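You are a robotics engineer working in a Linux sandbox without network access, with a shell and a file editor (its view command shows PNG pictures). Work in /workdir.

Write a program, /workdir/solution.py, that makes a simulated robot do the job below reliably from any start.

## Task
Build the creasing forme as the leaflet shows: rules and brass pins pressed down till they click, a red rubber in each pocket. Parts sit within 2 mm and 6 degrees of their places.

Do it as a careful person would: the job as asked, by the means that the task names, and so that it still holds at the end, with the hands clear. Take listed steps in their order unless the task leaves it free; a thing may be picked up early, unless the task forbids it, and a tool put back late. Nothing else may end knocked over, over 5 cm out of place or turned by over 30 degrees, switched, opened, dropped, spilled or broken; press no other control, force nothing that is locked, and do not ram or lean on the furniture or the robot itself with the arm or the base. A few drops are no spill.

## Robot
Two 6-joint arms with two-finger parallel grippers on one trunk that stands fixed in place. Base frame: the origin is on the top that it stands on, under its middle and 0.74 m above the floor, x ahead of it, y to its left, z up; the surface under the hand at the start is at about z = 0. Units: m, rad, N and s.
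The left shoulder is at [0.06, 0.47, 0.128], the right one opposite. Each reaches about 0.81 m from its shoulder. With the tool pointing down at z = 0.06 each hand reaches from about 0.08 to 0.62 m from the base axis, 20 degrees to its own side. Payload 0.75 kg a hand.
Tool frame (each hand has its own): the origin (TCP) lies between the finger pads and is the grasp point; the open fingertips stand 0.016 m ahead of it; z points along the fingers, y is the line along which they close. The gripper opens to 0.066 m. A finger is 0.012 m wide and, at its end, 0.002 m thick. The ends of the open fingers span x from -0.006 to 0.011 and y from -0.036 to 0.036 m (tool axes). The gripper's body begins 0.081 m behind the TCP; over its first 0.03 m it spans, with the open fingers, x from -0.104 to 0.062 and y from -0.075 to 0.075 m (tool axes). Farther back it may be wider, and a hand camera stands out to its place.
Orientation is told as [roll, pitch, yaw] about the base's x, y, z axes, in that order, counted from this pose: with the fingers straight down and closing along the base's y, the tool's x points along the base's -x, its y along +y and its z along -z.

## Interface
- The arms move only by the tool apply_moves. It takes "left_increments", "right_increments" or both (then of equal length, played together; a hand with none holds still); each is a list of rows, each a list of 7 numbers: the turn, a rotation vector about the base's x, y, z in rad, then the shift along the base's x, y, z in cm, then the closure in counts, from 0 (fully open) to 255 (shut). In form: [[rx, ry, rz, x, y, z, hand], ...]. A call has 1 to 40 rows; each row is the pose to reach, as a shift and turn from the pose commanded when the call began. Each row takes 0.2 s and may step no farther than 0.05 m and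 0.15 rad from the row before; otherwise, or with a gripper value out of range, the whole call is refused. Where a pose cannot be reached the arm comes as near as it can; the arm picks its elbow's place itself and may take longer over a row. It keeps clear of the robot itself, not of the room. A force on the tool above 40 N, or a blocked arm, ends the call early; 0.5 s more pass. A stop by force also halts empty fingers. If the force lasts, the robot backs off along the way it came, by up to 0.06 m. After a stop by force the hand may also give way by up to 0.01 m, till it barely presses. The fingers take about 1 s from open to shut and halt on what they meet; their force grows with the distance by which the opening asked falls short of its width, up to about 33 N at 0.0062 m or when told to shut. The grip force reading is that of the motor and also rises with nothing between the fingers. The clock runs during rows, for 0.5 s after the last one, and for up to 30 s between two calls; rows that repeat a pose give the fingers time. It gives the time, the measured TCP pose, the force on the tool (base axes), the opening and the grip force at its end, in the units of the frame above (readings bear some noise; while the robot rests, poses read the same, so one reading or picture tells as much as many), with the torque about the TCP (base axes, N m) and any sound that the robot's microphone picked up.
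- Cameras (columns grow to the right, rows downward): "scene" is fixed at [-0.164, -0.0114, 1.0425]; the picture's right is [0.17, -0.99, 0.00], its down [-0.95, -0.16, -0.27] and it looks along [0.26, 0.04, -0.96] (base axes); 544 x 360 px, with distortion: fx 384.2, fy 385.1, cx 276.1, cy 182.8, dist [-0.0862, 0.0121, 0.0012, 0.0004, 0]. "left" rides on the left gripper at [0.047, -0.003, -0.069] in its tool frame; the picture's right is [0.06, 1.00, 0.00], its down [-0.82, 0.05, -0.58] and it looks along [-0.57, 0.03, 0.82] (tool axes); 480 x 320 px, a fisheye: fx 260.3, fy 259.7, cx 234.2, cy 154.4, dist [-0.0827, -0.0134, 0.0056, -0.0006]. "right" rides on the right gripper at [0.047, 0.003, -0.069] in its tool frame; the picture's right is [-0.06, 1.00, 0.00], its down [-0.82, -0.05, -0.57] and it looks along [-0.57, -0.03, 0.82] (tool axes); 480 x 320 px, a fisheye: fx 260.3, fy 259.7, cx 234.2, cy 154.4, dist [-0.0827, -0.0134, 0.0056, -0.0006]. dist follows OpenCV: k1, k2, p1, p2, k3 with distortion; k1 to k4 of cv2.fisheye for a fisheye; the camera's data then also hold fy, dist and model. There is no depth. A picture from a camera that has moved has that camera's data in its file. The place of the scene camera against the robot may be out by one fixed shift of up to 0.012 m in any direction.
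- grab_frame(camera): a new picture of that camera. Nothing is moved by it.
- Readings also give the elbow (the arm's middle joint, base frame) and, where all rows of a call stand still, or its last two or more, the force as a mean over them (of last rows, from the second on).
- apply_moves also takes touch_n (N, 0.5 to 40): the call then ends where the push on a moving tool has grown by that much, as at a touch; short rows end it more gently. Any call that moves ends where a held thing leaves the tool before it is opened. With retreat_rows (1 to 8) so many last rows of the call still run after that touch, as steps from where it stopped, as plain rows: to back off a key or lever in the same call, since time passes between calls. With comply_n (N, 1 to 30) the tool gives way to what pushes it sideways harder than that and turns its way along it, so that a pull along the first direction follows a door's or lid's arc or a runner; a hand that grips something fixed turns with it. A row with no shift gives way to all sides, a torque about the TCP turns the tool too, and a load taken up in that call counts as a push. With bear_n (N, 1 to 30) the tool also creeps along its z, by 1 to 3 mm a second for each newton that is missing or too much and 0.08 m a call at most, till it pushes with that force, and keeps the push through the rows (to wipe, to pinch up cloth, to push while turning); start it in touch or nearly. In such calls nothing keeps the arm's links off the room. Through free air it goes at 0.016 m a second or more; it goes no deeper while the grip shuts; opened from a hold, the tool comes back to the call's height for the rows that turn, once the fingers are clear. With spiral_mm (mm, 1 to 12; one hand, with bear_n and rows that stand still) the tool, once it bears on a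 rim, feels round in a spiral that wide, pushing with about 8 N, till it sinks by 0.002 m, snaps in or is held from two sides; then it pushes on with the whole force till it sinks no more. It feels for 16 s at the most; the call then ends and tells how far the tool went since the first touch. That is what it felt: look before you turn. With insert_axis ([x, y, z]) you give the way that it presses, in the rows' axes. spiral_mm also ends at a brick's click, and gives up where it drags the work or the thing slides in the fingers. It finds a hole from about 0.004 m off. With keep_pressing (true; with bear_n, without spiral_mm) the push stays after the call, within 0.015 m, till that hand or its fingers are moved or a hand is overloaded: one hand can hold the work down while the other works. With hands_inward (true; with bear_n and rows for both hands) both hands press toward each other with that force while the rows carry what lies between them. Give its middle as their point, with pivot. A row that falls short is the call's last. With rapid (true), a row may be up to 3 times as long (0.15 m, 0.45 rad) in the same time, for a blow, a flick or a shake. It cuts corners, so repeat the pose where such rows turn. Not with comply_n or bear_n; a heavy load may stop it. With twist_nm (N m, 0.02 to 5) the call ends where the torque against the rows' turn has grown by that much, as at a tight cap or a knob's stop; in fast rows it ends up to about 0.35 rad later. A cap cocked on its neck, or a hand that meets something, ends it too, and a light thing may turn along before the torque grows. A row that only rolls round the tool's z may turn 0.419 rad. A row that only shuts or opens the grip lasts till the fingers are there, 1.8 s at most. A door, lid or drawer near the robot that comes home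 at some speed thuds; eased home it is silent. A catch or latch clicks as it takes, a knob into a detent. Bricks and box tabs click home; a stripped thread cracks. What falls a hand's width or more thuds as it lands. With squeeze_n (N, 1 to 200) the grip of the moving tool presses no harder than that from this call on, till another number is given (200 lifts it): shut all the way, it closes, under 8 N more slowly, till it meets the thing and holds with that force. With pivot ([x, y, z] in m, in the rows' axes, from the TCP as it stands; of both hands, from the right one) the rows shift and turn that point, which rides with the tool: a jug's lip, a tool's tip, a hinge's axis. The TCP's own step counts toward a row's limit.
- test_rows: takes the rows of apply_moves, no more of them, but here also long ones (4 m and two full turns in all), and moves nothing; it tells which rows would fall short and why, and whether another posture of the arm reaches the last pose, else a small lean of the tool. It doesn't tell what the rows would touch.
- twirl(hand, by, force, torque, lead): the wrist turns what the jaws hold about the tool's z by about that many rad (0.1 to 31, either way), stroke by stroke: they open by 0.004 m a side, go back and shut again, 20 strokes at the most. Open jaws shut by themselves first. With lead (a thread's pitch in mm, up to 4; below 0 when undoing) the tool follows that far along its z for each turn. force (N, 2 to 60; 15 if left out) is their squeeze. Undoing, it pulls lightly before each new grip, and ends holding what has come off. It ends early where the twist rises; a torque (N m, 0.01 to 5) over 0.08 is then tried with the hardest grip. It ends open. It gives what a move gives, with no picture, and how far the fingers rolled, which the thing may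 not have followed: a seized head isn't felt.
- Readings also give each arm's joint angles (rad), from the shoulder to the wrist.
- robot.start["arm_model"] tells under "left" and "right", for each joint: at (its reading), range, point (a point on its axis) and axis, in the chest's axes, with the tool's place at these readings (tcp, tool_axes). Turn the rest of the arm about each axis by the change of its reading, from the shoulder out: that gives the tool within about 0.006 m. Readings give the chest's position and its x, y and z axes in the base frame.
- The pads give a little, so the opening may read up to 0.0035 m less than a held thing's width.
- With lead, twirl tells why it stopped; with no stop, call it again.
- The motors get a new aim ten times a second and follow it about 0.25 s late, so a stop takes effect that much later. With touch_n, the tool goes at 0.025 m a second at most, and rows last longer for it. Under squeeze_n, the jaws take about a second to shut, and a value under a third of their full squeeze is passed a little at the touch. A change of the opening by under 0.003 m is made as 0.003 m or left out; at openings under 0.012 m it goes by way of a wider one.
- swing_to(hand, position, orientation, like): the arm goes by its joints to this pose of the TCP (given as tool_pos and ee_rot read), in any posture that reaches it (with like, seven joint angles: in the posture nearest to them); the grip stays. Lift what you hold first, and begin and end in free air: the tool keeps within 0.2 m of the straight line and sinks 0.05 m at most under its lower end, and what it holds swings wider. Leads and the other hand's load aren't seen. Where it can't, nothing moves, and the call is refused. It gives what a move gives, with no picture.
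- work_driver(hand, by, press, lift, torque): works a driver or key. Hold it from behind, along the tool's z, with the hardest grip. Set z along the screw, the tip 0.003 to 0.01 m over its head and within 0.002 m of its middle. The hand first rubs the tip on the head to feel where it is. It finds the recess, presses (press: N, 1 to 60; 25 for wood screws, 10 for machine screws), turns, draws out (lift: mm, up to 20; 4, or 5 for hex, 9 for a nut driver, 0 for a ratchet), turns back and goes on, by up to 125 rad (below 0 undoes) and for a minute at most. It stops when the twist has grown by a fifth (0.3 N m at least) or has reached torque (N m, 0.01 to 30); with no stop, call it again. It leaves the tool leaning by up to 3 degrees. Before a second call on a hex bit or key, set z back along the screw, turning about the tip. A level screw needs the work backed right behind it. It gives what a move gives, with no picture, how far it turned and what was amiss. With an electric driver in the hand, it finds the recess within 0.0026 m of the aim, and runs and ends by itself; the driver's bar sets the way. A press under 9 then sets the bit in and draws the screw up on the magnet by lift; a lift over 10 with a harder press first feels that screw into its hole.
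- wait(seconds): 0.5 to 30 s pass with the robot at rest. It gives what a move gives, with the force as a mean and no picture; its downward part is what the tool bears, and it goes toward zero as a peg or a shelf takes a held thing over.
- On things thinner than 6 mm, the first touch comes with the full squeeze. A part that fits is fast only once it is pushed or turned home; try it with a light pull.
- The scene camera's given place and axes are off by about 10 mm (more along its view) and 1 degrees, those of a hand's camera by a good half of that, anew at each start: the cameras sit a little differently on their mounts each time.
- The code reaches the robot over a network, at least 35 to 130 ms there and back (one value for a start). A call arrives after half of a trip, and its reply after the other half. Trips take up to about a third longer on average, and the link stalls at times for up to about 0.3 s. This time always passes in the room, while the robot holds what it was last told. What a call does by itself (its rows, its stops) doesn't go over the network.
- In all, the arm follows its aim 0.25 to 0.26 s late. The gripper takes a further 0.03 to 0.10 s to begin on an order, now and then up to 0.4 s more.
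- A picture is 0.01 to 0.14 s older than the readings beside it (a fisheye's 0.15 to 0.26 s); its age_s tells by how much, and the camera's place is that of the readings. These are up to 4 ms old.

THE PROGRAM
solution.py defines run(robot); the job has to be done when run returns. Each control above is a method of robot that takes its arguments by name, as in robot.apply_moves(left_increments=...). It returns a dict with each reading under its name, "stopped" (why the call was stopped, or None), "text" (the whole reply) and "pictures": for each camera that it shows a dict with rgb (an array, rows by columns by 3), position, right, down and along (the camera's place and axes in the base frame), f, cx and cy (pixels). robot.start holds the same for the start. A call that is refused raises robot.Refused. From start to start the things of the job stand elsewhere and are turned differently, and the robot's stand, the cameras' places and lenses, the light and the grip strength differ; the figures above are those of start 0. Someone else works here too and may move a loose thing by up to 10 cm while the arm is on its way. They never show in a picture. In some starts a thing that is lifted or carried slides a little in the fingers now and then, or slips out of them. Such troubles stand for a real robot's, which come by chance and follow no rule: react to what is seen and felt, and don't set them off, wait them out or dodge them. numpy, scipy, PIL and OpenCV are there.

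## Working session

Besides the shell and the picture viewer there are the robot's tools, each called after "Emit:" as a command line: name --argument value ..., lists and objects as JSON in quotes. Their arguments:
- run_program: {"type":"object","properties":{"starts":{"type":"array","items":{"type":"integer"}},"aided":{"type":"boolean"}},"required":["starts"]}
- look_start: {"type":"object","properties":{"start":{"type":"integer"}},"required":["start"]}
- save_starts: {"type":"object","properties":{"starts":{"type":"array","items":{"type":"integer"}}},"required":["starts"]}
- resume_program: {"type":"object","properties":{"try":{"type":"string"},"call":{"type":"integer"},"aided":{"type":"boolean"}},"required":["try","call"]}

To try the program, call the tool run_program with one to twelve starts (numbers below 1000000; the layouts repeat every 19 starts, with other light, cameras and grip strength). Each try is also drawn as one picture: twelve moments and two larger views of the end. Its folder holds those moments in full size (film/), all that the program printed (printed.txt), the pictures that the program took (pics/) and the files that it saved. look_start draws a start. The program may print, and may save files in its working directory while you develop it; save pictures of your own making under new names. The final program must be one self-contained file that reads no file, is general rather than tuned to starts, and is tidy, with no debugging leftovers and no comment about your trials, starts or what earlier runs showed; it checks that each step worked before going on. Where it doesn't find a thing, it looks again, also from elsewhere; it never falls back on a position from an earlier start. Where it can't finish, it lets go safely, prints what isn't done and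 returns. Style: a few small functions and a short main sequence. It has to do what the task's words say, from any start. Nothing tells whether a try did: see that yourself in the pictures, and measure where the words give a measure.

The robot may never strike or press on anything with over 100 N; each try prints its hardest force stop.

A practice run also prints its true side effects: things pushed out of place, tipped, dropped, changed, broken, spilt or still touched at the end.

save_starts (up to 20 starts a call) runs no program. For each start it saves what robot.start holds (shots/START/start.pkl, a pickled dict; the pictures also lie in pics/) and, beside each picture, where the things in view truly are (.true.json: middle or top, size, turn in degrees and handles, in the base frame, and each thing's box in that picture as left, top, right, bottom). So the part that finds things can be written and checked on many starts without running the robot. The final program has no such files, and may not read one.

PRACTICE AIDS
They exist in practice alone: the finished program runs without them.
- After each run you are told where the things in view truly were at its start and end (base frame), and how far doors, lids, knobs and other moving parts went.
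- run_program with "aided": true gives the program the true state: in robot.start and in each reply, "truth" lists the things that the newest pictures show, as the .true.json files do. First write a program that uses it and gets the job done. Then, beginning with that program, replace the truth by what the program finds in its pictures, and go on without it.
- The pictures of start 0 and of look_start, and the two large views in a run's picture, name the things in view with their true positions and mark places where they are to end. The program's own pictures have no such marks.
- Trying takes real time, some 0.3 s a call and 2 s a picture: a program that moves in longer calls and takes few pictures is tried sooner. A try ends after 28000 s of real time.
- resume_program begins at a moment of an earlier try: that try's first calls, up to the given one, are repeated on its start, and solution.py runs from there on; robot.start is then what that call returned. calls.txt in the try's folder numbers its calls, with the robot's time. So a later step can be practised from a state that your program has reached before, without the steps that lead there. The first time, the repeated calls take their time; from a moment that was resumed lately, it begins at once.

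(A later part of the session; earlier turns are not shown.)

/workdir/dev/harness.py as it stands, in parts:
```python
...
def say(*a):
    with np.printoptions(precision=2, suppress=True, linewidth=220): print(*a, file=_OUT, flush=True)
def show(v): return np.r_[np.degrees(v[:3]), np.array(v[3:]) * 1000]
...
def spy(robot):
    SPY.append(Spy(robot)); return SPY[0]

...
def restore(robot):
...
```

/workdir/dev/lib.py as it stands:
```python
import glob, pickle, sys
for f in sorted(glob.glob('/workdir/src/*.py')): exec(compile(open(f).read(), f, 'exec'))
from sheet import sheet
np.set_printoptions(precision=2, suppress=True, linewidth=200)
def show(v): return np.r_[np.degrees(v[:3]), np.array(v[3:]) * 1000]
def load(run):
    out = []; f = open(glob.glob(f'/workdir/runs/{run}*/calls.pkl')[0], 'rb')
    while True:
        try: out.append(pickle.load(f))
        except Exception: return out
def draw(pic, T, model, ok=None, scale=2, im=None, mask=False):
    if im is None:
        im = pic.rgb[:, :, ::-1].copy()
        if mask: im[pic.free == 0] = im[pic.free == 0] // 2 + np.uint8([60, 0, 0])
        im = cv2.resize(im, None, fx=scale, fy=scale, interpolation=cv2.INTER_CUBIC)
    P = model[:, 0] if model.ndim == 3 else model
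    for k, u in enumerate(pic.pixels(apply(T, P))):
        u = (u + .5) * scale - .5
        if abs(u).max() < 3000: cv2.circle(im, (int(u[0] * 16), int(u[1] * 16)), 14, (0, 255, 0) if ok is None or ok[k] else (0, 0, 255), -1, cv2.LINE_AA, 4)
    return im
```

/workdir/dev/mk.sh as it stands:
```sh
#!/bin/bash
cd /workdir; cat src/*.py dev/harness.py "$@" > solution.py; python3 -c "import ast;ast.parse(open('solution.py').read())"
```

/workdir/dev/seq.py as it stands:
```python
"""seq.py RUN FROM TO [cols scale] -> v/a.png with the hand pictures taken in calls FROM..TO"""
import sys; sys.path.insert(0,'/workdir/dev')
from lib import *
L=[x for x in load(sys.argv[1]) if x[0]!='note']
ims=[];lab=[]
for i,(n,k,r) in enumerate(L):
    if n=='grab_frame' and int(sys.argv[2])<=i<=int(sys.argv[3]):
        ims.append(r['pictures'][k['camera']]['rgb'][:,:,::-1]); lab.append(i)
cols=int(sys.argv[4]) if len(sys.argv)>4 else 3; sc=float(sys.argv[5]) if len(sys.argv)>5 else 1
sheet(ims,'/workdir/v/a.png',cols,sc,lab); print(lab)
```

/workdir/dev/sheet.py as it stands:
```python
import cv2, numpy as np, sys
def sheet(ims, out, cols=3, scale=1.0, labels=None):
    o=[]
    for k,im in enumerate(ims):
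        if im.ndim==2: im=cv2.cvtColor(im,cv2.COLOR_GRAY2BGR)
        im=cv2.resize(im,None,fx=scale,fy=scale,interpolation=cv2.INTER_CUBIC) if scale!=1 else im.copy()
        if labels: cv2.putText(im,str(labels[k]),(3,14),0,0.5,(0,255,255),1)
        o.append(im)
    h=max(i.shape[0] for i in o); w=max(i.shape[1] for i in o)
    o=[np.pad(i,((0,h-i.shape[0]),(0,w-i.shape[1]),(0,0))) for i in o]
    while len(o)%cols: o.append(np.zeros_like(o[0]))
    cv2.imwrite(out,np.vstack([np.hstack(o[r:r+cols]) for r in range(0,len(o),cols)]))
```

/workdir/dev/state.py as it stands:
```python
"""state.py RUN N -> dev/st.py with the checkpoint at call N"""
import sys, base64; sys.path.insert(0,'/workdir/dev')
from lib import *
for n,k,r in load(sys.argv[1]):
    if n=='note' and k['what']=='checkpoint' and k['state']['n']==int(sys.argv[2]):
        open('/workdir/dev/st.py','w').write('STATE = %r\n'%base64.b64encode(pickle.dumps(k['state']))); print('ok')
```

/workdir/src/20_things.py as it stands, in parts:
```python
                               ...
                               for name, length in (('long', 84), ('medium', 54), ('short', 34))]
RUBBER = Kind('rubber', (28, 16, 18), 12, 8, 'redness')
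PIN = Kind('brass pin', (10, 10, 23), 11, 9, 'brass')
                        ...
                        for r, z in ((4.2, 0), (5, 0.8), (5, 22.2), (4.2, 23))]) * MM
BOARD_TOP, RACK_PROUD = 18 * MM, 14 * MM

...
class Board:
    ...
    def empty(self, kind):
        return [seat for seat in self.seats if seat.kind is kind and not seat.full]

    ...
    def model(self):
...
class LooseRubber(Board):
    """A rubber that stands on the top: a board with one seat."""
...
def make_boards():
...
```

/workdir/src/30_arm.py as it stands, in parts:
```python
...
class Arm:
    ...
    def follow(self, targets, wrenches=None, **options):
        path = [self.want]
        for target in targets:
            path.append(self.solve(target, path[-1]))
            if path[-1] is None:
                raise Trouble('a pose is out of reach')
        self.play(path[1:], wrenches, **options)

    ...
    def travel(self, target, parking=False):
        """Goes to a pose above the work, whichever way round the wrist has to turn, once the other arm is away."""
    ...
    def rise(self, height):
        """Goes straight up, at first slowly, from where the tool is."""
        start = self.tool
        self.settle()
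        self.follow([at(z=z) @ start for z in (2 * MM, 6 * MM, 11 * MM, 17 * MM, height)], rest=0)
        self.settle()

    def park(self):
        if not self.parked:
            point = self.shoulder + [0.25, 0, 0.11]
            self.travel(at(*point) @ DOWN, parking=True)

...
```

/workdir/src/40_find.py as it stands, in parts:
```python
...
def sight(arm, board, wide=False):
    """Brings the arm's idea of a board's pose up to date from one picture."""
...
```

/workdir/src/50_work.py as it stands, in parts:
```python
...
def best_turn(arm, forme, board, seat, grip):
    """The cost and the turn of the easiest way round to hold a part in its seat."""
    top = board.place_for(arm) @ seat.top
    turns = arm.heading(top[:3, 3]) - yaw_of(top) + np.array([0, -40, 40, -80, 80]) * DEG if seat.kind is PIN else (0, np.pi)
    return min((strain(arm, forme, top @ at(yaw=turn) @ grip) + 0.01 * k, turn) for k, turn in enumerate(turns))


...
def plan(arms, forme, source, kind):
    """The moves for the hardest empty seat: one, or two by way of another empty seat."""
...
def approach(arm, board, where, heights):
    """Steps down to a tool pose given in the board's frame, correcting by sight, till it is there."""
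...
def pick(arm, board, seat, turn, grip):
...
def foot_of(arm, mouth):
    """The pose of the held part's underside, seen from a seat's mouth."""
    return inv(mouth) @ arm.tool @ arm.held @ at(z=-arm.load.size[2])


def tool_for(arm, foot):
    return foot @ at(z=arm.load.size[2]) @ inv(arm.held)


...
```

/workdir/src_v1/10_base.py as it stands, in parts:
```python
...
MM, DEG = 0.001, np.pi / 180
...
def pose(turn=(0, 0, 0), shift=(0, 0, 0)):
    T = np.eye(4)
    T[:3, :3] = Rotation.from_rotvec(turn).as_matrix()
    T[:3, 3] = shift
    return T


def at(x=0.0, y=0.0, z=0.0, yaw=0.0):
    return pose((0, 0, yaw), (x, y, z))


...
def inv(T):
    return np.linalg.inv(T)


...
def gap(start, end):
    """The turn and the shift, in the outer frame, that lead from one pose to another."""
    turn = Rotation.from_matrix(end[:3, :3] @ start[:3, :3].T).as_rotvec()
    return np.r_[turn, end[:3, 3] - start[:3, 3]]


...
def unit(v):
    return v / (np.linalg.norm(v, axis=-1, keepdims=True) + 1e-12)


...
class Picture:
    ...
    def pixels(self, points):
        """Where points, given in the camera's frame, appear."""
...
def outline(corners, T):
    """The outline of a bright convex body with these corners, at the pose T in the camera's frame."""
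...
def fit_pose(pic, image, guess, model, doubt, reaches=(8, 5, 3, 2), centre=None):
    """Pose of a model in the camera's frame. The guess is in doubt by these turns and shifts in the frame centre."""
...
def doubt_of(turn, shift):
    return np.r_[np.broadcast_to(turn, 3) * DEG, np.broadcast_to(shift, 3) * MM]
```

```bash
cd /workdir && grep -v '^      sight' runs/018_start0/out.txt | cut -c1-240
```

```text
checkpoint 415
rubber 71 0.74 [  0.28   0.05 -26.18  36.53 -89.96  15.67]
rubber [('right', 2.5, 10, array([-70.,   0.]))] 458.7
  pick rubber [-0.26  0.13 -1.24 -0.51 -0.66 -1.62] opening 0.0269
  hold 50 [-0.01 -0.01 -0.88] ejecti [0.176, 0.088, 0.051] y-89 t1 [0.042, 0.06] dz15.8
  enter 0 radial 1.0 miss [ 0.86  0.15 -1.07] foot [-0.03 -0.38  0.03  3.13 -0.51 -2.06] ejecti [0.178, 0.077, 0.026] y-89 t0 [0.017, 0.035] dz16.1
  hold 50 [-0.   -0.01  0.21] ejecti [0.175, 0.086, 0.049] y-89 t1 [0.039, 0.058] dz16.4
  enter 1 radial 1.0 miss [ 0.44  0.54 -1.01] foot [-0.19 -0.45 -0.31  5.12  1.   -2.05] ejecti [0.18, 0.077, 0.026] y-90 t1 [0.017, 0.035] dz15.8
  hold 49 [-0.   -0.01  0.1 ] ejecti [0.174, 0.087, 0.049] y-90 t1 [0.04, 0.059] dz16.6
  enter 2 radial 1.0 miss [-0.16  0.15  1.16] foot [ 0.49  0.65  1.01 13.7   3.29 -2.56] ejecti [0.162, 0.081, 0.026] y-89 t0 [0.017, 0.035] dz15.7
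  hold 49 [-0.   -0.01 -0.63] ejecti [0.176, 0.086, 0.048] y-90 t1 [0.039, 0.057] dz17.0
  enter 3 radial 1.0 miss [-0.1   0.3   1.52] foot [ 0.4   0.78  1.24 14.71 -2.39 -2.63] ejecti [0.161, 0.08, 0.026] y-89 t1 [0.017, 0.035] dz16.4
  hold 45 [-0.   -0.01  0.61] ejecti [0.177, 0.086, 0.051] y-90 t1 [0.041, 0.06] dz15.5
  enter 4 radial 1.0 miss [ 0.4  -0.15 -1.25] foot [-0.09 -0.66 -0.24  5.58 -1.23 -2.12] ejecti [0.18, 0.076, 0.026] y-90 t1 [0.017, 0.035] dz16.0
  hold 45 [-0.   -0.01  0.03] ejecti [0.174, 0.086, 0.049] y-90 t1 [0.04, 0.058] dz16.2
  enter 5 radial 1.0 miss [-0.15 -0.01  0.32] foot [ 0.1  -0.24 -0.43  5.25  1.3  -2.23] ejecti [0.18, 0.076, 0.026] y-90 t1 [0.017, 0.035] dz16.4
LOST? 0.0269 [([0.175, 0.075, 0.04], -90.0, 1, [0.031, 0.049]), ([0.039, -0.155, 0.009], -115.0, 0, [0.0, 0.018]), ([-0.01, -0.278, 0.009], -51.0, 0, [0.0, 0.018]), ([-0.005, -0.334, 0.009], -84.0, 0, [0.0, 0.018])]
  hold 45 [-0.   -0.01 -0.1 ] ejecti [0.175, 0.088, 0.051] y-90 t1 [0.042, 0.06] dz15.9
  enter 0 radial 1.0 miss [0.02 0.97 1.07] foot [ 0.22 -0.55  0.12  5.01 -1.19 -2.45] ejecti [0.18, 0.076, 0.026] y-90 t1 [0.017, 0.035] dz15.7
  hold 41 [-0.   -0.01  0.29] ejecti [0.174, 0.086, 0.05] y-90 t1 [0.04, 0.059] dz14.8
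  enter 1 radial 1.0 miss [0.13 0.12 0.98] foot [ 0.34 -0.4  -0.2   3.64 -0.8  -2.24] ejecti [0.178, 0.078, 0.026] y-90 t1 [0.017, 0.035] dz15.8
  hold 38 [-0.   -0.01  0.08] ejecti [0.173, 0.087, 0.05] y-90 t1 [0.04, 0.059] dz15.6
  enter 2 radial 1.0 miss [-0.63 -0.02 -2.41] foot [ 0.22  0.8   0.88 10.81  1.99 -2.39] ejecti [0.165, 0.079, 0.026] y-89 t1 [0.017, 0.035] dz15.7
  hold 41 [-0.   -0.01  0.18] ejecti [0.175, 0.087, 0.049] y-90 t1 [0.04, 0.058] dz15.3
  enter 3 radial 1.0 miss [-0.24  0.15  0.75] foot [ 0.43  0.86  0.67 12.57 -2.4  -3.06] ejecti [0.163, 0.08, 0.026] y-89 t1 [0.017, 0.035] dz14.9
  press 4  [-4.0, 4.1, 14.5] ejecti [0.165, 0.08, 0.026] y-89 t1 [0.017, 0.035] dz14.9
  placed  ejecti [0.174, 0.08, 0.024] y-89 t12 [0.012, 0.035] dz56.6
checkpoint 575
rubber 78 0.81 [   0.14    0.08  -24.07   37.09 -153.25   15.72]
rubber [('right', 0.1, 0, array([-20.,   0.]))] 623.6
TROUBLE the rubber was not seen
checkpoint 582
rubber 74 0.77 [   0.18   -0.11   40.87  -10.14 -276.65   16.88]
rubber [('right', 0.1, 0, array([-20.,   0.]))] 638.4
  pick rubber [-0.06  0.23  0.43  0.04 -0.26 -0.52] opening 0.0148
  hold 48 [-0.   -0.02  1.16] ejecti [0.175, 0.041, 0.052] y-90 t0 [0.043, 0.061] dz15.4
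  enter 0 radial 1.0 miss [-0.49 -0.34  2.66] foot [ 0.6  -0.29 -0.57  3.49 -0.39 -4.9 ] ejecti [0.175, 0.03, 0.023] y-90 t7 [0.012, 0.033] dz14.8
  press 4  [1.4, -2.7, 10.1] ejecti [0.175, 0.03, 0.022] y-90 t6 [0.012, 0.033] dz15.1
  placed  ejecti [0.175, 0.03, 0.021] y-90 t0 [0.012, 0.03] dz58.5
checkpoint 616
rubber 74 0.77 [  -0.13    0.07    7.07   -3.14 -331.99   16.12]
rubber [('right', 2.1, 0, array([30.,  0.]))] 679.2
    * 682.4 right hand out of reach, approached as far as the arm can: row 12 (row 12: the arm would meet the robot's body; short by 0.009 m and 0.105 rad)
TROUBLE the arm fell short
checkpoint 622
rubber 74 0.77 [  -0.05    0.09    7.75   -3.48 -332.29   16.6 ]
rubber [('right', 2.2, 10, array([30.,  0.]))] 695.4
    * 698.6 right hand out of reach, approached as far as the arm can: row 12 (row 12: the arm would meet the robot's body; short by 0.009 m and 0.087 rad)
TROUBLE the arm fell short
checkpoint 628
rubber 74 0.77 [  -0.16    0.02    7.74   -3.07 -332.61   16.  ]
rubber [('right', 2.4, 0, array([30.,  0.]))] 711.6
    * 715.9 right hand out of reach, approached as far as the arm can: row 17 (row 17: the arm would meet the robot's body; short by 0.009 m and 0.14 rad)
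TROUBLE the arm fell short
checkpoint 634
brass pin [('left', 2.0, 20, array([119.,  18.]))] None
  pick brass pin [-0.14  0.27  0.02  0.9   0.03 -0.39] opening 0.0086
  hold 21 [ 0.   -0.   -2.24] -
  enter 0 radial 0.0 miss [ 0.01 -0.71 -0.69] foot [-0.26 -0.19 -0.56  1.06  0.32 -5.43] -
  hold 6 [ 0.   -0.    0.74] -
  enter 1 radial 0.0 miss [-0.26 -0.76  0.49] foot [-0.59 -0.87  0.14  3.07  1.1   0.18] -
  hold 11 [ 0.   -0.    0.18] -
  enter 2 radial 0.0 miss [-0.56 -0.4  -1.07] foot [-0.21 -1.   -0.26  3.22 -0.71 -0.2 ] -
  hold 19 [-0.    0.01  0.01] -
  enter 3 radial 0.0 miss [-0.07 -0.3  -1.31] foot [-0.07 -0.47  0.13  1.56  0.72 -1.56] -
  hold 15 [-0.    0.01  0.6 ] -
  enter 4 radial 0.0 miss [-0.52 -2.38 -1.11] foot [-0.11 -0.99 -0.27  2.82 -0.04 -2.  ] -
  hold 29 [-0.    0.02 -3.97] -
  enter 5 radial 0.0 miss [-0.17  0.34  0.41] foot [-0.23  0.16  0.   -0.74 -0.19 -5.07] -
LOST? 0.0086 []
  hold 30 [ 0.    0.02 -0.1 ] -
  enter 0 radial 0.0 miss [ 0.03 -0.67  0.36] foot [ 0.1  -0.3  -0.27  0.46 -0.7  -5.5 ] -
  hold 31 [-0.    0.01  0.43] -
  enter 1 radial 0.0 miss [-0.43  0.42  0.96] foot [-0.   -0.35  0.05  0.14 -0.64 -5.26] -
  hold 25 [-0.    0.01 -1.04] -
  enter 2 radial 0.0 miss [-0.58  0.56  0.78] foot [ 0.1  -0.23 -0.37 -0.03  0.87 -6.67] -
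  hold 26 [-0.   -0.    0.34] -
  enter 3 radial 0.0 miss [ 0.21 -0.52  0.06] foot [-0.29 -0.02  0.23 -0.78 -0.38 -6.49] -
  hold 27 [-0.    0.   -0.82] -
  enter 4 radial 0.0 miss [0.16 0.43 0.35] foot [ 0.04  0.27 -0.51 -0.74 -0.42 -7.92] -
  hold 28 [-0.    0.01  0.53] -
  enter 5 radial 0.0 miss [-0.47  0.72 -0.82] foot [-0.27  0.21  0.06 -1.04 -0.51 -7.51] -
TROUBLE the brass pin does not go in
checkpoint 796
brass pin [('left', 2.2, 20, array([119.,  18.]))] 883.2
  pick brass pin [-0.08  0.25  0.33  0.7   0.21  0.38] opening 0.0086
  hold 15 [ 0.   -0.    0.18] -
  enter 0 radial 0.0 miss [2.14 0.37 7.31] foot [  0.21   1.8    0.48  -5.22   4.72 -13.65] -
  press 8  [5.2, -6.8, 36.9] -
  press 14  [2.4, -3.5, 35.3] -
  press 18  [-0.8, 11.9, 31.7] -
  placed  -
  home [ 0.27  0.23 -0.32 -0.5   0.54 -0.42]
  press 14  [3.8, -15.2, 13.4] -
  press 20  [3.2, -7.9, 14.8] -
  press 26  [8.7, -26.1, 27.1] -
  NOT CLICKED
checkpoint 840
brass pin [('left', 1.4, 10, array([100., -88.]))] 931.9
  pick brass pin [-0.08  0.19 -0.18  0.57 -0.94 -0.18] opening 0.0086
  hold 20 [-0.    0.   -0.47] -
  enter 0 radial 0.6 miss [-0.34  0.15 -0.53] foot [ 0.76 -0.65 -0.25  2.37  0.58 -2.58] -
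  hold 8 [0.   0.   0.79] -
  enter 1 radial 0.6 miss [ 0.33  0.05 -0.33] foot [ 0.26 -0.67 -0.54  3.16  2.56 -2.71] -
  hold 9 [0.   0.   1.23] -
  enter 2 radial 0.6 miss [ 0.02  0.25 -1.19] foot [ 0.4  -0.48 -0.38  2.04  0.93 -2.3 ] -
  hold 10 [-0.    0.    0.32] -
  enter 3 radial 0.6 miss [-0.14  0.23 -0.65] foot [-0.08 -0.33 -0.21  2.29  1.29 -1.91] -
  hold 8 [ 0.   -0.    0.15] -
  enter 4 radial 0.6 miss [-0.36  0.53  0.29] foot [ 1.03 -0.33  0.2   1.49  3.22 -3.25] -
  hold 10 [-0.   -0.    0.13] -
  enter 5 radial 0.6 miss [ 0.02 -0.34 -0.18] foot [ 0.32  0.05 -0.34 -0.86  0.75 -3.17] -
LOST? 0.0086 []
  hold 8 [ 0.   -0.   -0.11] -
  enter 0 radial 0.6 miss [-0.43 -0.04 -0.69] foot [ 0.38 -0.15 -0.18  1.35  0.71 -4.33] -
  hold 7 [-0.   -0.   -0.16] -
  enter 1 radial 0.6 miss [-0.14 -0.55 -1.17] foot [ 0.13 -0.33  0.06  1.37  0.18 -5.84] -
  hold 8 [ 0.    0.   -0.14] -
  enter 2 radial 0.6 miss [-0.57 -0.23 -1.19] foot [-0.    0.18 -0.6  -0.69  0.32 -6.12] -
  hold 9 [-0.    0.   -0.03] -
  enter 3 radial 0.6 miss [ 0.27 -0.36 -0.28] foot [-0.34  0.13  0.17 -0.76  1.57 -6.26] -
  hold 9 [ 0.   -0.    0.48] -
  enter 4 radial 0.6 miss [ 0.9  -0.24  0.37] foot [ 0.19 -0.12  0.07  1.52 -0.36 -9.31] -
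  press 8  [-1.9, -9.0, 13.5] -
  press 14  [-0.5, -14.8, 20.3] -
  press 18  [-0.1, -23.0, 26.8] -
  placed  -
  home [-0.16 -0.04  0.03 -0.02 -0.79  0.83]
  press 14  [0.0, -18.7, 20.4] -
  press 20  [-4.0, -4.6, 21.9] -
  press 26  [-2.7, -16.6, 28.3] -
  NOT CLICKED
checkpoint 1003
TROUBLE a brass pin cannot be brought to its place
checkpoint 1003
TROUBLE a brass pin cannot be brought to its place
checkpoint 1003
TROUBLE a brass pin cannot be brought to its place
END ['rubber', 'rubber', 'brass pin'] ej:35/12 ej:18/0 ej:30/0 ej:18/0 lo:28/0 lo:28/0 lo:40/9 lo:28/0 me:28/0 me:28/0 me:28/0 me:28/0 sh:28/0 sh:28/0 sh:28/0 sh:28/0
```

```bash
cd /workdir && python3 dev/seq.py 018 220 262 4 0.8
```

```text
[222, 224, 226, 228, 232, 234, 236, 238, 240, 242, 245, 247, 249, 251, 253, 255, 257, 260, 262]
```

View /workdir/v/a.png

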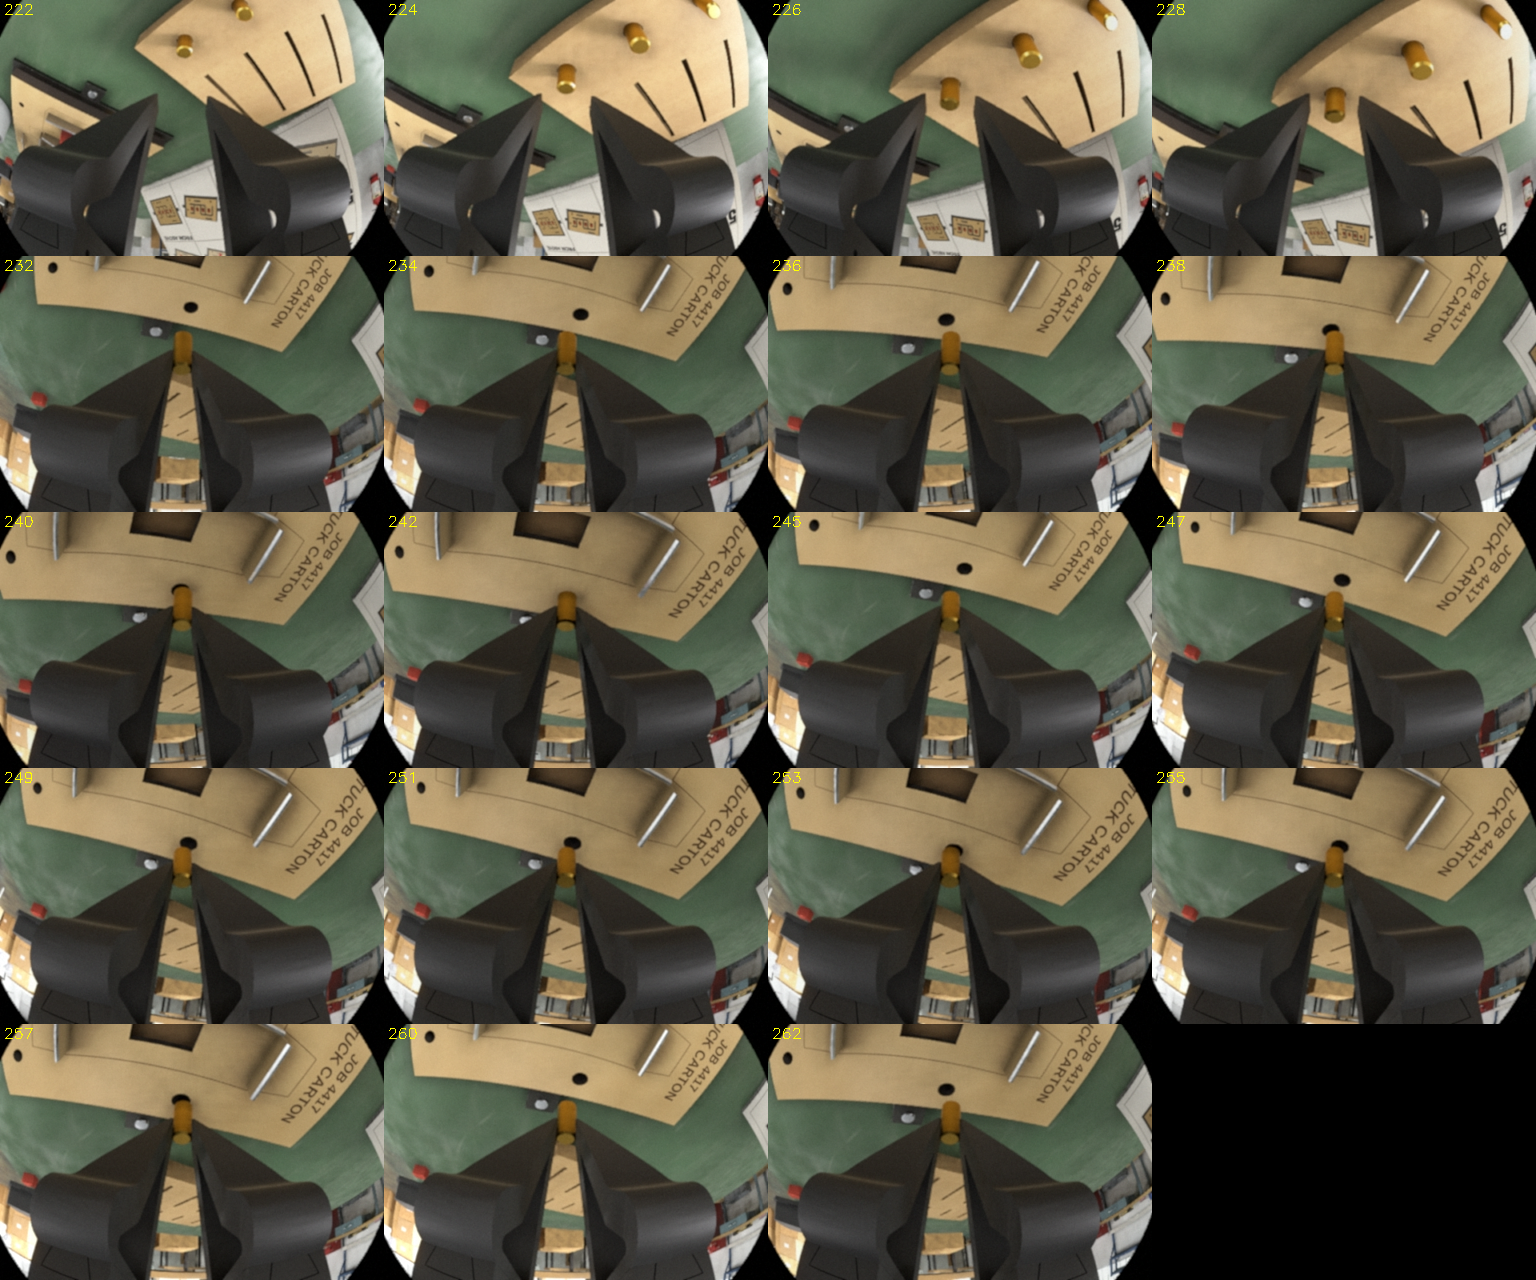

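```bash
cd /workdir && cat > dev/zoom.py <<'EOF'
"""zoom.py RUN i j k ... -> v/a.png: zoomed hand pictures with the held part's and the board's model"""
import sys; sys.path.insert(0,'/workdir/dev')
from lib import *
forme,racks=make_boards(); B={b.name:b for b in [forme]+racks+[LooseRubber()]}; K={k.name:k for k in RULES+[PIN,RUBBER]}
want=[int(a) for a in sys.argv[2:]]; i=-1; ims=[]; lab=[]
for n,k,r in load(sys.argv[1]):
    if n!='note': i+=1
    if n=='grab_frame': pic=Picture(r['pictures'][k['camera']])
    if n=='note' and k['what']=='sight' and i in want:
        b=B[k['board']]
        for s,f in zip(b.seats,k['full']): s.full=f
        T=k['fit']['pose']; im=draw(pic,T,outline(RUBBER.corners,T) if b.name=='rubber' else b.model(),None,5)
        if k['load']:
            H=inv(k['camera'])@k['held']; m=outline(K[k['load']].corners,H); im=draw(pic,H,m,np.zeros(len(m),bool),5,im)
        ims.append(im[350:850,980:1360]); lab.append(i)
sheet(ims,'/workdir/v/a.png',4,1,lab)
EOF
python3 dev/zoom.py 018 226 228 234 240 242 245 257 260; python3 - <<'EOF'
import sys; sys.path.insert(0,'/workdir/dev')
from lib import *
seen=set()
for i,(n,k,r) in enumerate([x for x in load('018') if x[0]!='note']):
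    for t in r.get('truth',[]):
        if 'pin' in t['name'] and str(t) not in seen: seen.add(str(t)); print(i,t)
EOF
```

```text
173 {'name': 'brass lay pin', 'centre': [0.217, 0.366, 0.022], 'size': [0.01, 0.01, 0.023], 'yaw': -98.0, 'tilt': 0, 'foot_top_z': [0.01, 0.033]}
```

View /workdir/v/a.png

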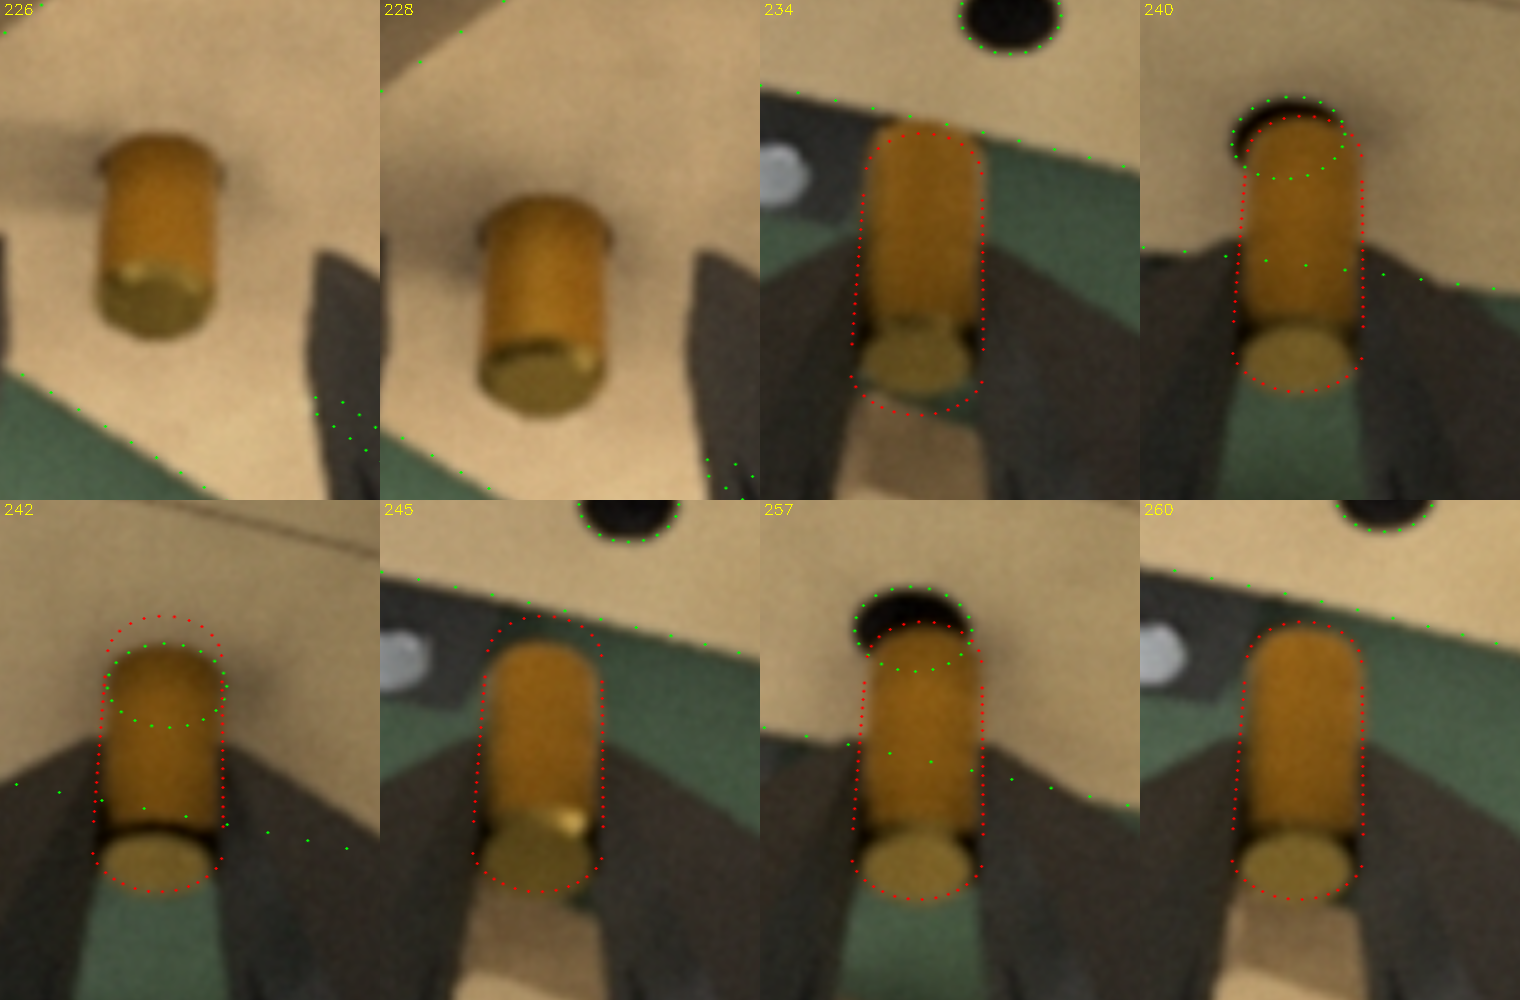

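```bash
cd /workdir && python3 - <<'EOF'
import sys; sys.path.insert(0,'/workdir/dev')
from lib import *
i=-1
for n,k,r in load('018'):
    if n!='note': i+=1
    if n=='note' and k['what']=='hold' and i>420: print(i,end=' ')
EOF
python3 dev/zoom.py 018 434 440 446 448 451 459 462 470
```

```text
443 454 469 480 491 502 518 529 540 551 562 
```

```bash
cd /workdir && python3 - <<'EOF'
import sys; sys.path.insert(0,'/workdir/dev')
from lib import *
i=-1
for n,k,r in load('018'):
    if n!='note': i+=1
    if 425<i<480 and n=='apply_moves': print(i,len(k['left_increments']),end=' | ')
EOF
```

```text
426 14 | 428 4 | 430 3 | 432 3 | 434 4 | 436 3 | 438 2 | 439 5 | 440 23 | 442 4 | 444 3 | 446 3 | 448 4 | 450 19 | 452 6 | 453 3 | 455 3 | 457 4 | 459 3 | 461 4 | 463 4 | 465 18 | 467 6 | 468 3 | 470 5 | 472 3 | 474 3 | 476 20 | 478 6 | 479 3 | 
```

```bash
cd /workdir && python3 dev/zoom.py 018 435 443 449 451 454 466 469 477
```

```text
(no output)
```

View /workdir/v/a.png

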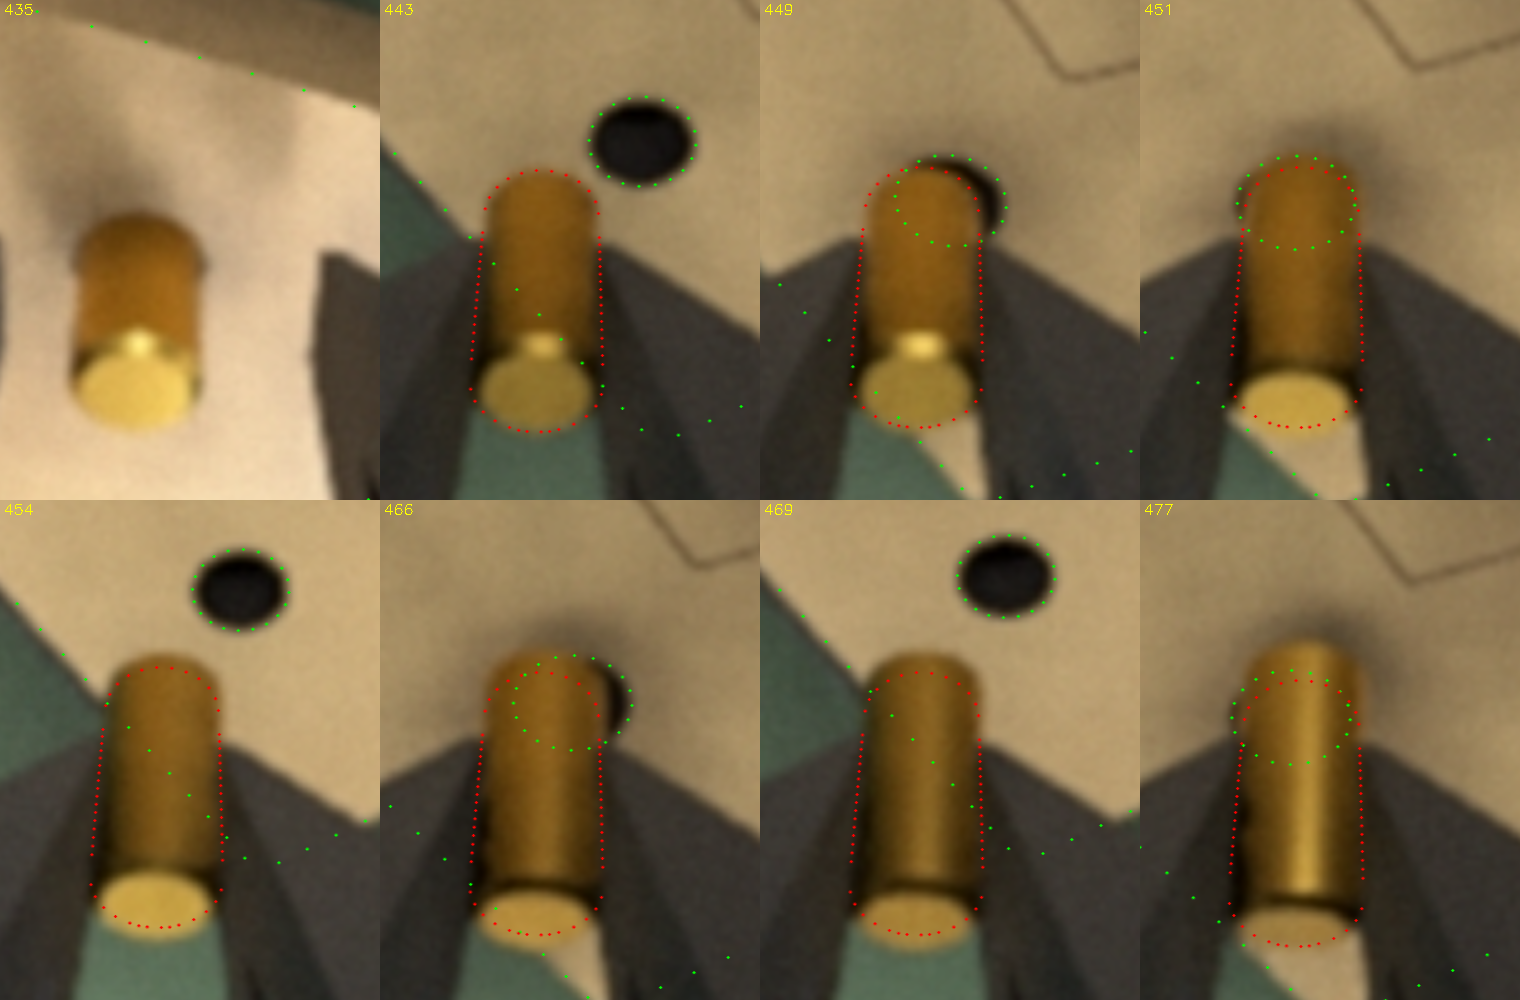

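```bash
cd /workdir && cat > dev/t7.py <<'EOF'
import sys; sys.path.insert(0,'/workdir/dev')
from lib import *
forme,racks=make_boards(); rack=racks[0]
V=[];i=-1
for run in ('018','015'):
  for n,k,r in load(run):
    if n!='note': i+=1
    if n=='grab_frame': pic=Picture(r['pictures'][k['camera']])
    if n=='note' and k['what']=='sight' and k['board']==rack.name and run=='018':
        for s,f in zip(rack.seats[4:],k['full'][4:]):
            T=k['fit']['pose']@s.top; u=pic.pixels(T[:3,3])
            if f and 25<u[1]<175 and 100<u[0]<380: V.append((i,pic,T,s))
for i,pic,T,s in V:
    # far half of the top rim only
    eye=inv(T)[:3,3]; m=outline(PIN.corners,T); m=m[m[:,0,2]>-2*MM]
    f=fit_pose(pic,pic.brass,T,m,doubt_of(.01,(.01,.01,3)),(5,3,2),T)
    g=fit_pose(pic,pic.brass,T,m,doubt_of(.01,(3,3,.01)),(5,3,2),T)
    print(i,s.pose[0,3],'view %.0f'%np.degrees(np.arctan2(np.hypot(*eye[:2]),eye[2])),'dist %.0f'%(1000*np.linalg.norm(eye)),f.hits.sum(),len(m),'z %.2f'%(1000*(inv(T)@f.pose)[2,3]),'or xy',1000*(inv(T)@g.pose)[:2,3],unit(eye[:2]))
EOF
python3 dev/t7.py; python3 dev/zoom.py 018 7 9 11 13 19 25 181 183
```

```text
222 0.045 view 35 dist 130 11 12 z 0.06 or xy [ 0.18 -0.07] [-0.69 -0.72]
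224 0.0 view 37 dist 96 11 13 z 0.18 or xy [0.04 0.15] [-0.16 -0.99]
224 0.045 view 46 dist 110 14 14 z 0.37 or xy [0.39 0.19] [-0.69 -0.72]
226 0.0 view 41 dist 87 11 13 z 0.23 or xy [-0.04  0.25] [-0.16 -0.99]
226 0.045 view 50 dist 102 14 14 z 0.45 or xy [0.53 0.26] [-0.69 -0.72]
228 0.0 view 44 dist 81 13 15 z 0.39 or xy [0.08 0.41] [-0.14 -0.99]
228 0.045 view 53 dist 97 14 14 z 0.54 or xy [0.69 0.38] [-0.68 -0.73]
383 -0.045 view 43 dist 140 8 13 z 2.42 or xy [-1.85  2.2 ] [ 0.58 -0.82]
383 0.0 view 37 dist 130 13 13 z 0.20 or xy [-0.12  0.15] [ 0.13 -0.99]
385 -0.045 view 50 dist 122 9 14 z 3.47 or xy [-1.12  0.14] [ 0.54 -0.84]
385 0.0 view 45 dist 111 15 15 z 0.28 or xy [-0.19  0.31] [ 0.07 -1.  ]
387 -0.045 view 55 dist 114 3 14 z 1.56 or xy [-0.11  0.67] [ 0.55 -0.83]
387 0.0 view 50 dist 102 15 15 z 0.44 or xy [-0.19  0.54] [ 0.09 -1.  ]
389 -0.045 view 58 dist 111 1 14 z 1.58 or xy [-0.79  0.36] [ 0.56 -0.83]
389 0.0 view 53 dist 98 15 15 z 0.47 or xy [-0.08  0.67] [ 0.1  -0.99]
427 -0.045 view 30 dist 132 12 12 z -0.03 or xy [ 0.   -0.02] [ 0.3  -0.95]
429 -0.045 view 36 dist 112 12 12 z 0.06 or xy [0.05 0.06] [ 0.28 -0.96]
431 -0.045 view 41 dist 101 12 12 z 0.06 or xy [-0.09  0.04] [ 0.29 -0.96]
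433 -0.045 view 43 dist 96 12 12 z 0.22 or xy [-0.1   0.21] [ 0.3  -0.95]
435 -0.045 view 44 dist 95 14 14 z 0.13 or xy [-0.06  0.12] [ 0.28 -0.96]
437 -0.045 view 44 dist 97 14 14 z 0.28 or xy [-0.07  0.27] [ 0.29 -0.96]
```

View /workdir/v/a.png

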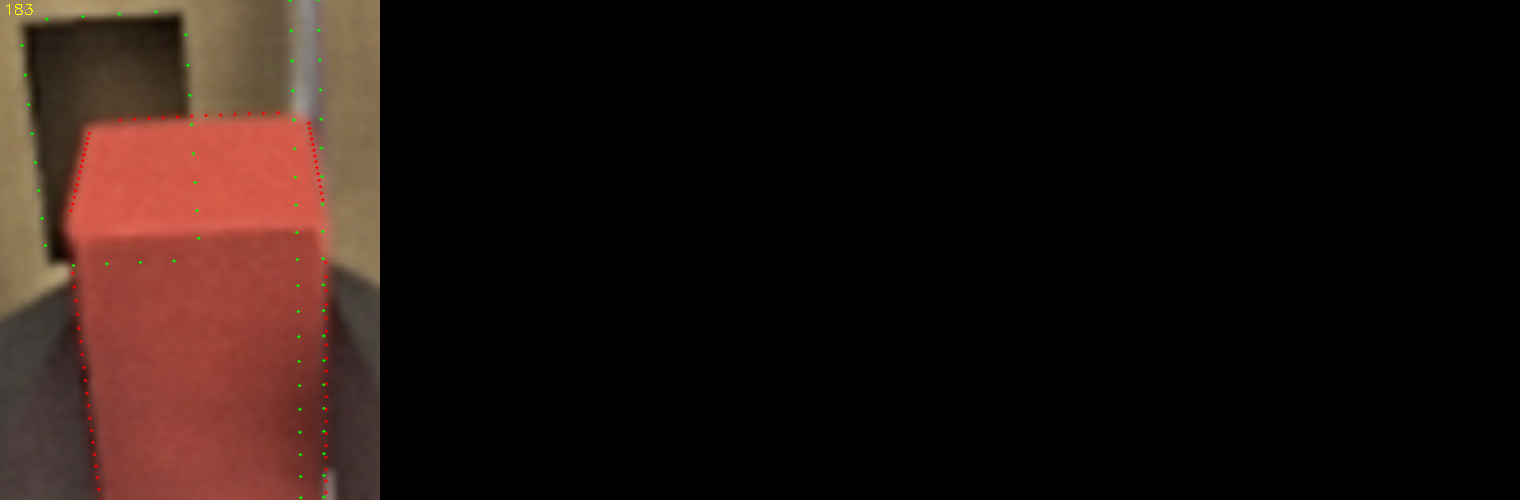

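```bash
cd /workdir && sed -i 's/BOARD_TOP, RACK_PROUD = 18 \* MM, 14 \* MM/BOARD_TOP, RACK_PROUD = 18 * MM, 14.4 * MM/; s/(28, 16, 18), 12, 8/(28, 16, 18), 13, 8/' src/20_things.py && cat > dev/e12.py <<'EOF'
def pin_hold(arm, pic):
    guess = inv(arm.camera) @ arm.held
    centre = guess @ at(z=-5 * MM)
    T = guess
    for reach in ((10, 5, 3), (3, 2)):
        fit = fit_pose(pic, pic.brass, T, outline(PIN.corners, T), doubt_of((0.01, 8, 0.01), (0.05, 0.05, 3)), reach, centre); T = fit.pose
    say('  hold', fit.hits.sum(), show(gap(at(), inv(guess) @ T)))
    arm.held = arm.camera @ T
def run(robot):
    robot = spy(robot)
    arms, forme, racks = restore(robot)[:3]
    for a in arms: a.park()
    m = plan(arms, forme, racks[0], PIN)[0]; arm = m.arm
    pick(arm, m.source, m.seat, m.turn, m.grip)
    for rep in range(3):
      for seat in forme.empty(PIN):
        turn = best_turn(arm, forme, forme, seat, inv(arm.held))[1]
        mouth = seat.pose @ at(yaw=turn)
        arm.travel(forme.pose[arm] @ tool_for(arm, mouth @ at(z=30 * MM)))
        pin_hold(arm, sight(arm, forme, wide=True))
        miss = approach(arm, forme, tool_for(arm, mouth), (12, 5, 2))
        for k in range(3):
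            if np.linalg.norm(miss[3:5]) > 0.45 * MM: miss = approach(arm, forme, tool_for(arm, mouth), (2,))
        say('seat', seat.pose[:2, 3] * 1000, 'start', show(gap(at(), foot_of(arm, forme.pose[arm] @ mouth))))
        for z in (0, -1.5, -3, -5, -7):
            arm.follow([forme.pose[arm] @ tool_for(arm, mouth @ at(z=z * MM))])
            a = show(gap(at(), foot_of(arm, forme.pose[arm] @ mouth))); keep = forme.pose[arm]
            sight(arm, forme)
            b = show(gap(at(), foot_of(arm, forme.pose[arm] @ mouth))); forme.pose[arm] = keep
            say('   z', z, a[3:], b, arm.reply[arm.side + '_ft_force'], arm.heard)
            if b[5] > z + 2.2: break
        arm.rise(30 * MM)
EOF
python3 dev/state.py 015 415; dev/mk.sh dev/st.py dev/e12.py
```

```text
ok
```

Emit:
resume_program --try "015_start0" --call 415 --aided true

```text
start 0: the program ran to its end; ended at 618 s after 212 calls; force stops 0; side effects: forme pin is still touched; picture: runs/019_start0/film.png
truly, at the start (base frame, m): ejection rubber middle [0.04, -0.094, 0.009], turned -118.0 degrees; ejection rubber middle [0.039, -0.155, 0.009], turned -115.0 degrees; ejection rubber middle [-0.01, -0.278, 0.009], turned -51.0 degrees; ejection rubber middle [-0.005, -0.334, 0.009], turned -84.0 degrees; long creasing rule middle [0.297, 0.363, 0.022], turned -99.0 degrees; long creasing rule middle [0.292, 0.327, 0.022], turned -99.0 degrees; long creasing rule middle [0.286, 0.291, 0.022], turned -99.0 degrees; long creasing rule middle [0.281, 0.256, 0.022], turned -99.0 degrees; medium creasing rule middle [0.209, -0.238, 0.022], turned -108.0 degrees; medium creasing rule middle [0.243, -0.25, 0.022], turned -108.0 degrees; medium creasing rule middle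 [0.277, -0.261, 0.022], turned -108.0 degrees; medium creasing rule middle [0.312, -0.272, 0.022], turned -108.0 degrees; short creasing rule middle [0.186, -0.309, 0.022], turned -108.0 degrees; short creasing rule middle [0.22, -0.32, 0.022], turned -108.0 degrees; short creasing rule middle [0.254, -0.331, 0.022], turned -108.0 degrees; short creasing rule middle [0.289, -0.342, 0.022], turned -108.0 degrees
truly, at the end (base frame, m): ejection rubber middle [0.04, -0.094, 0.009], turned -118.0 degrees; ejection rubber middle [0.039, -0.155, 0.009], turned -115.0 degrees; ejection rubber middle [-0.01, -0.278, 0.009], turned -51.0 degrees; ejection rubber middle [-0.005, -0.334, 0.009], turned -84.0 degrees; long creasing rule middle [0.175, 0.01, 0.017], turned -90.0 degrees; long creasing rule middle [0.175, -0.05, 0.017], turned -90.0 degrees; long creasing rule middle [0.175, 0.05, 0.023], turned -90.0 degrees; long creasing rule middle [0.175, 0.11, 0.017], turned -90.0 degrees; medium creasing rule middle [0.09, -0.02, 0.017], turned -90.0 degrees; medium creasing rule middle [0.26, 0.08, 0.017], turned -90.0 degrees; medium creasing rule middle [0.222, 0.08, 0.017], turned -90.0 degrees; medium creasing rule middle [0.128, -0.02, 0.017], turned 90.0 degrees; short creasing rule middle [0.128, 0.03, 0.017], turned -90.0 degrees; short creasing rule middle [0.222, 0.03, 0.017], turned -90.0 degrees; short creasing rule middle [0.222, -0.07, 0.017], turned -90.0 degrees; short creasing rule middle [0.128, -0.07, 0.017], turned -90.0 degrees
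```

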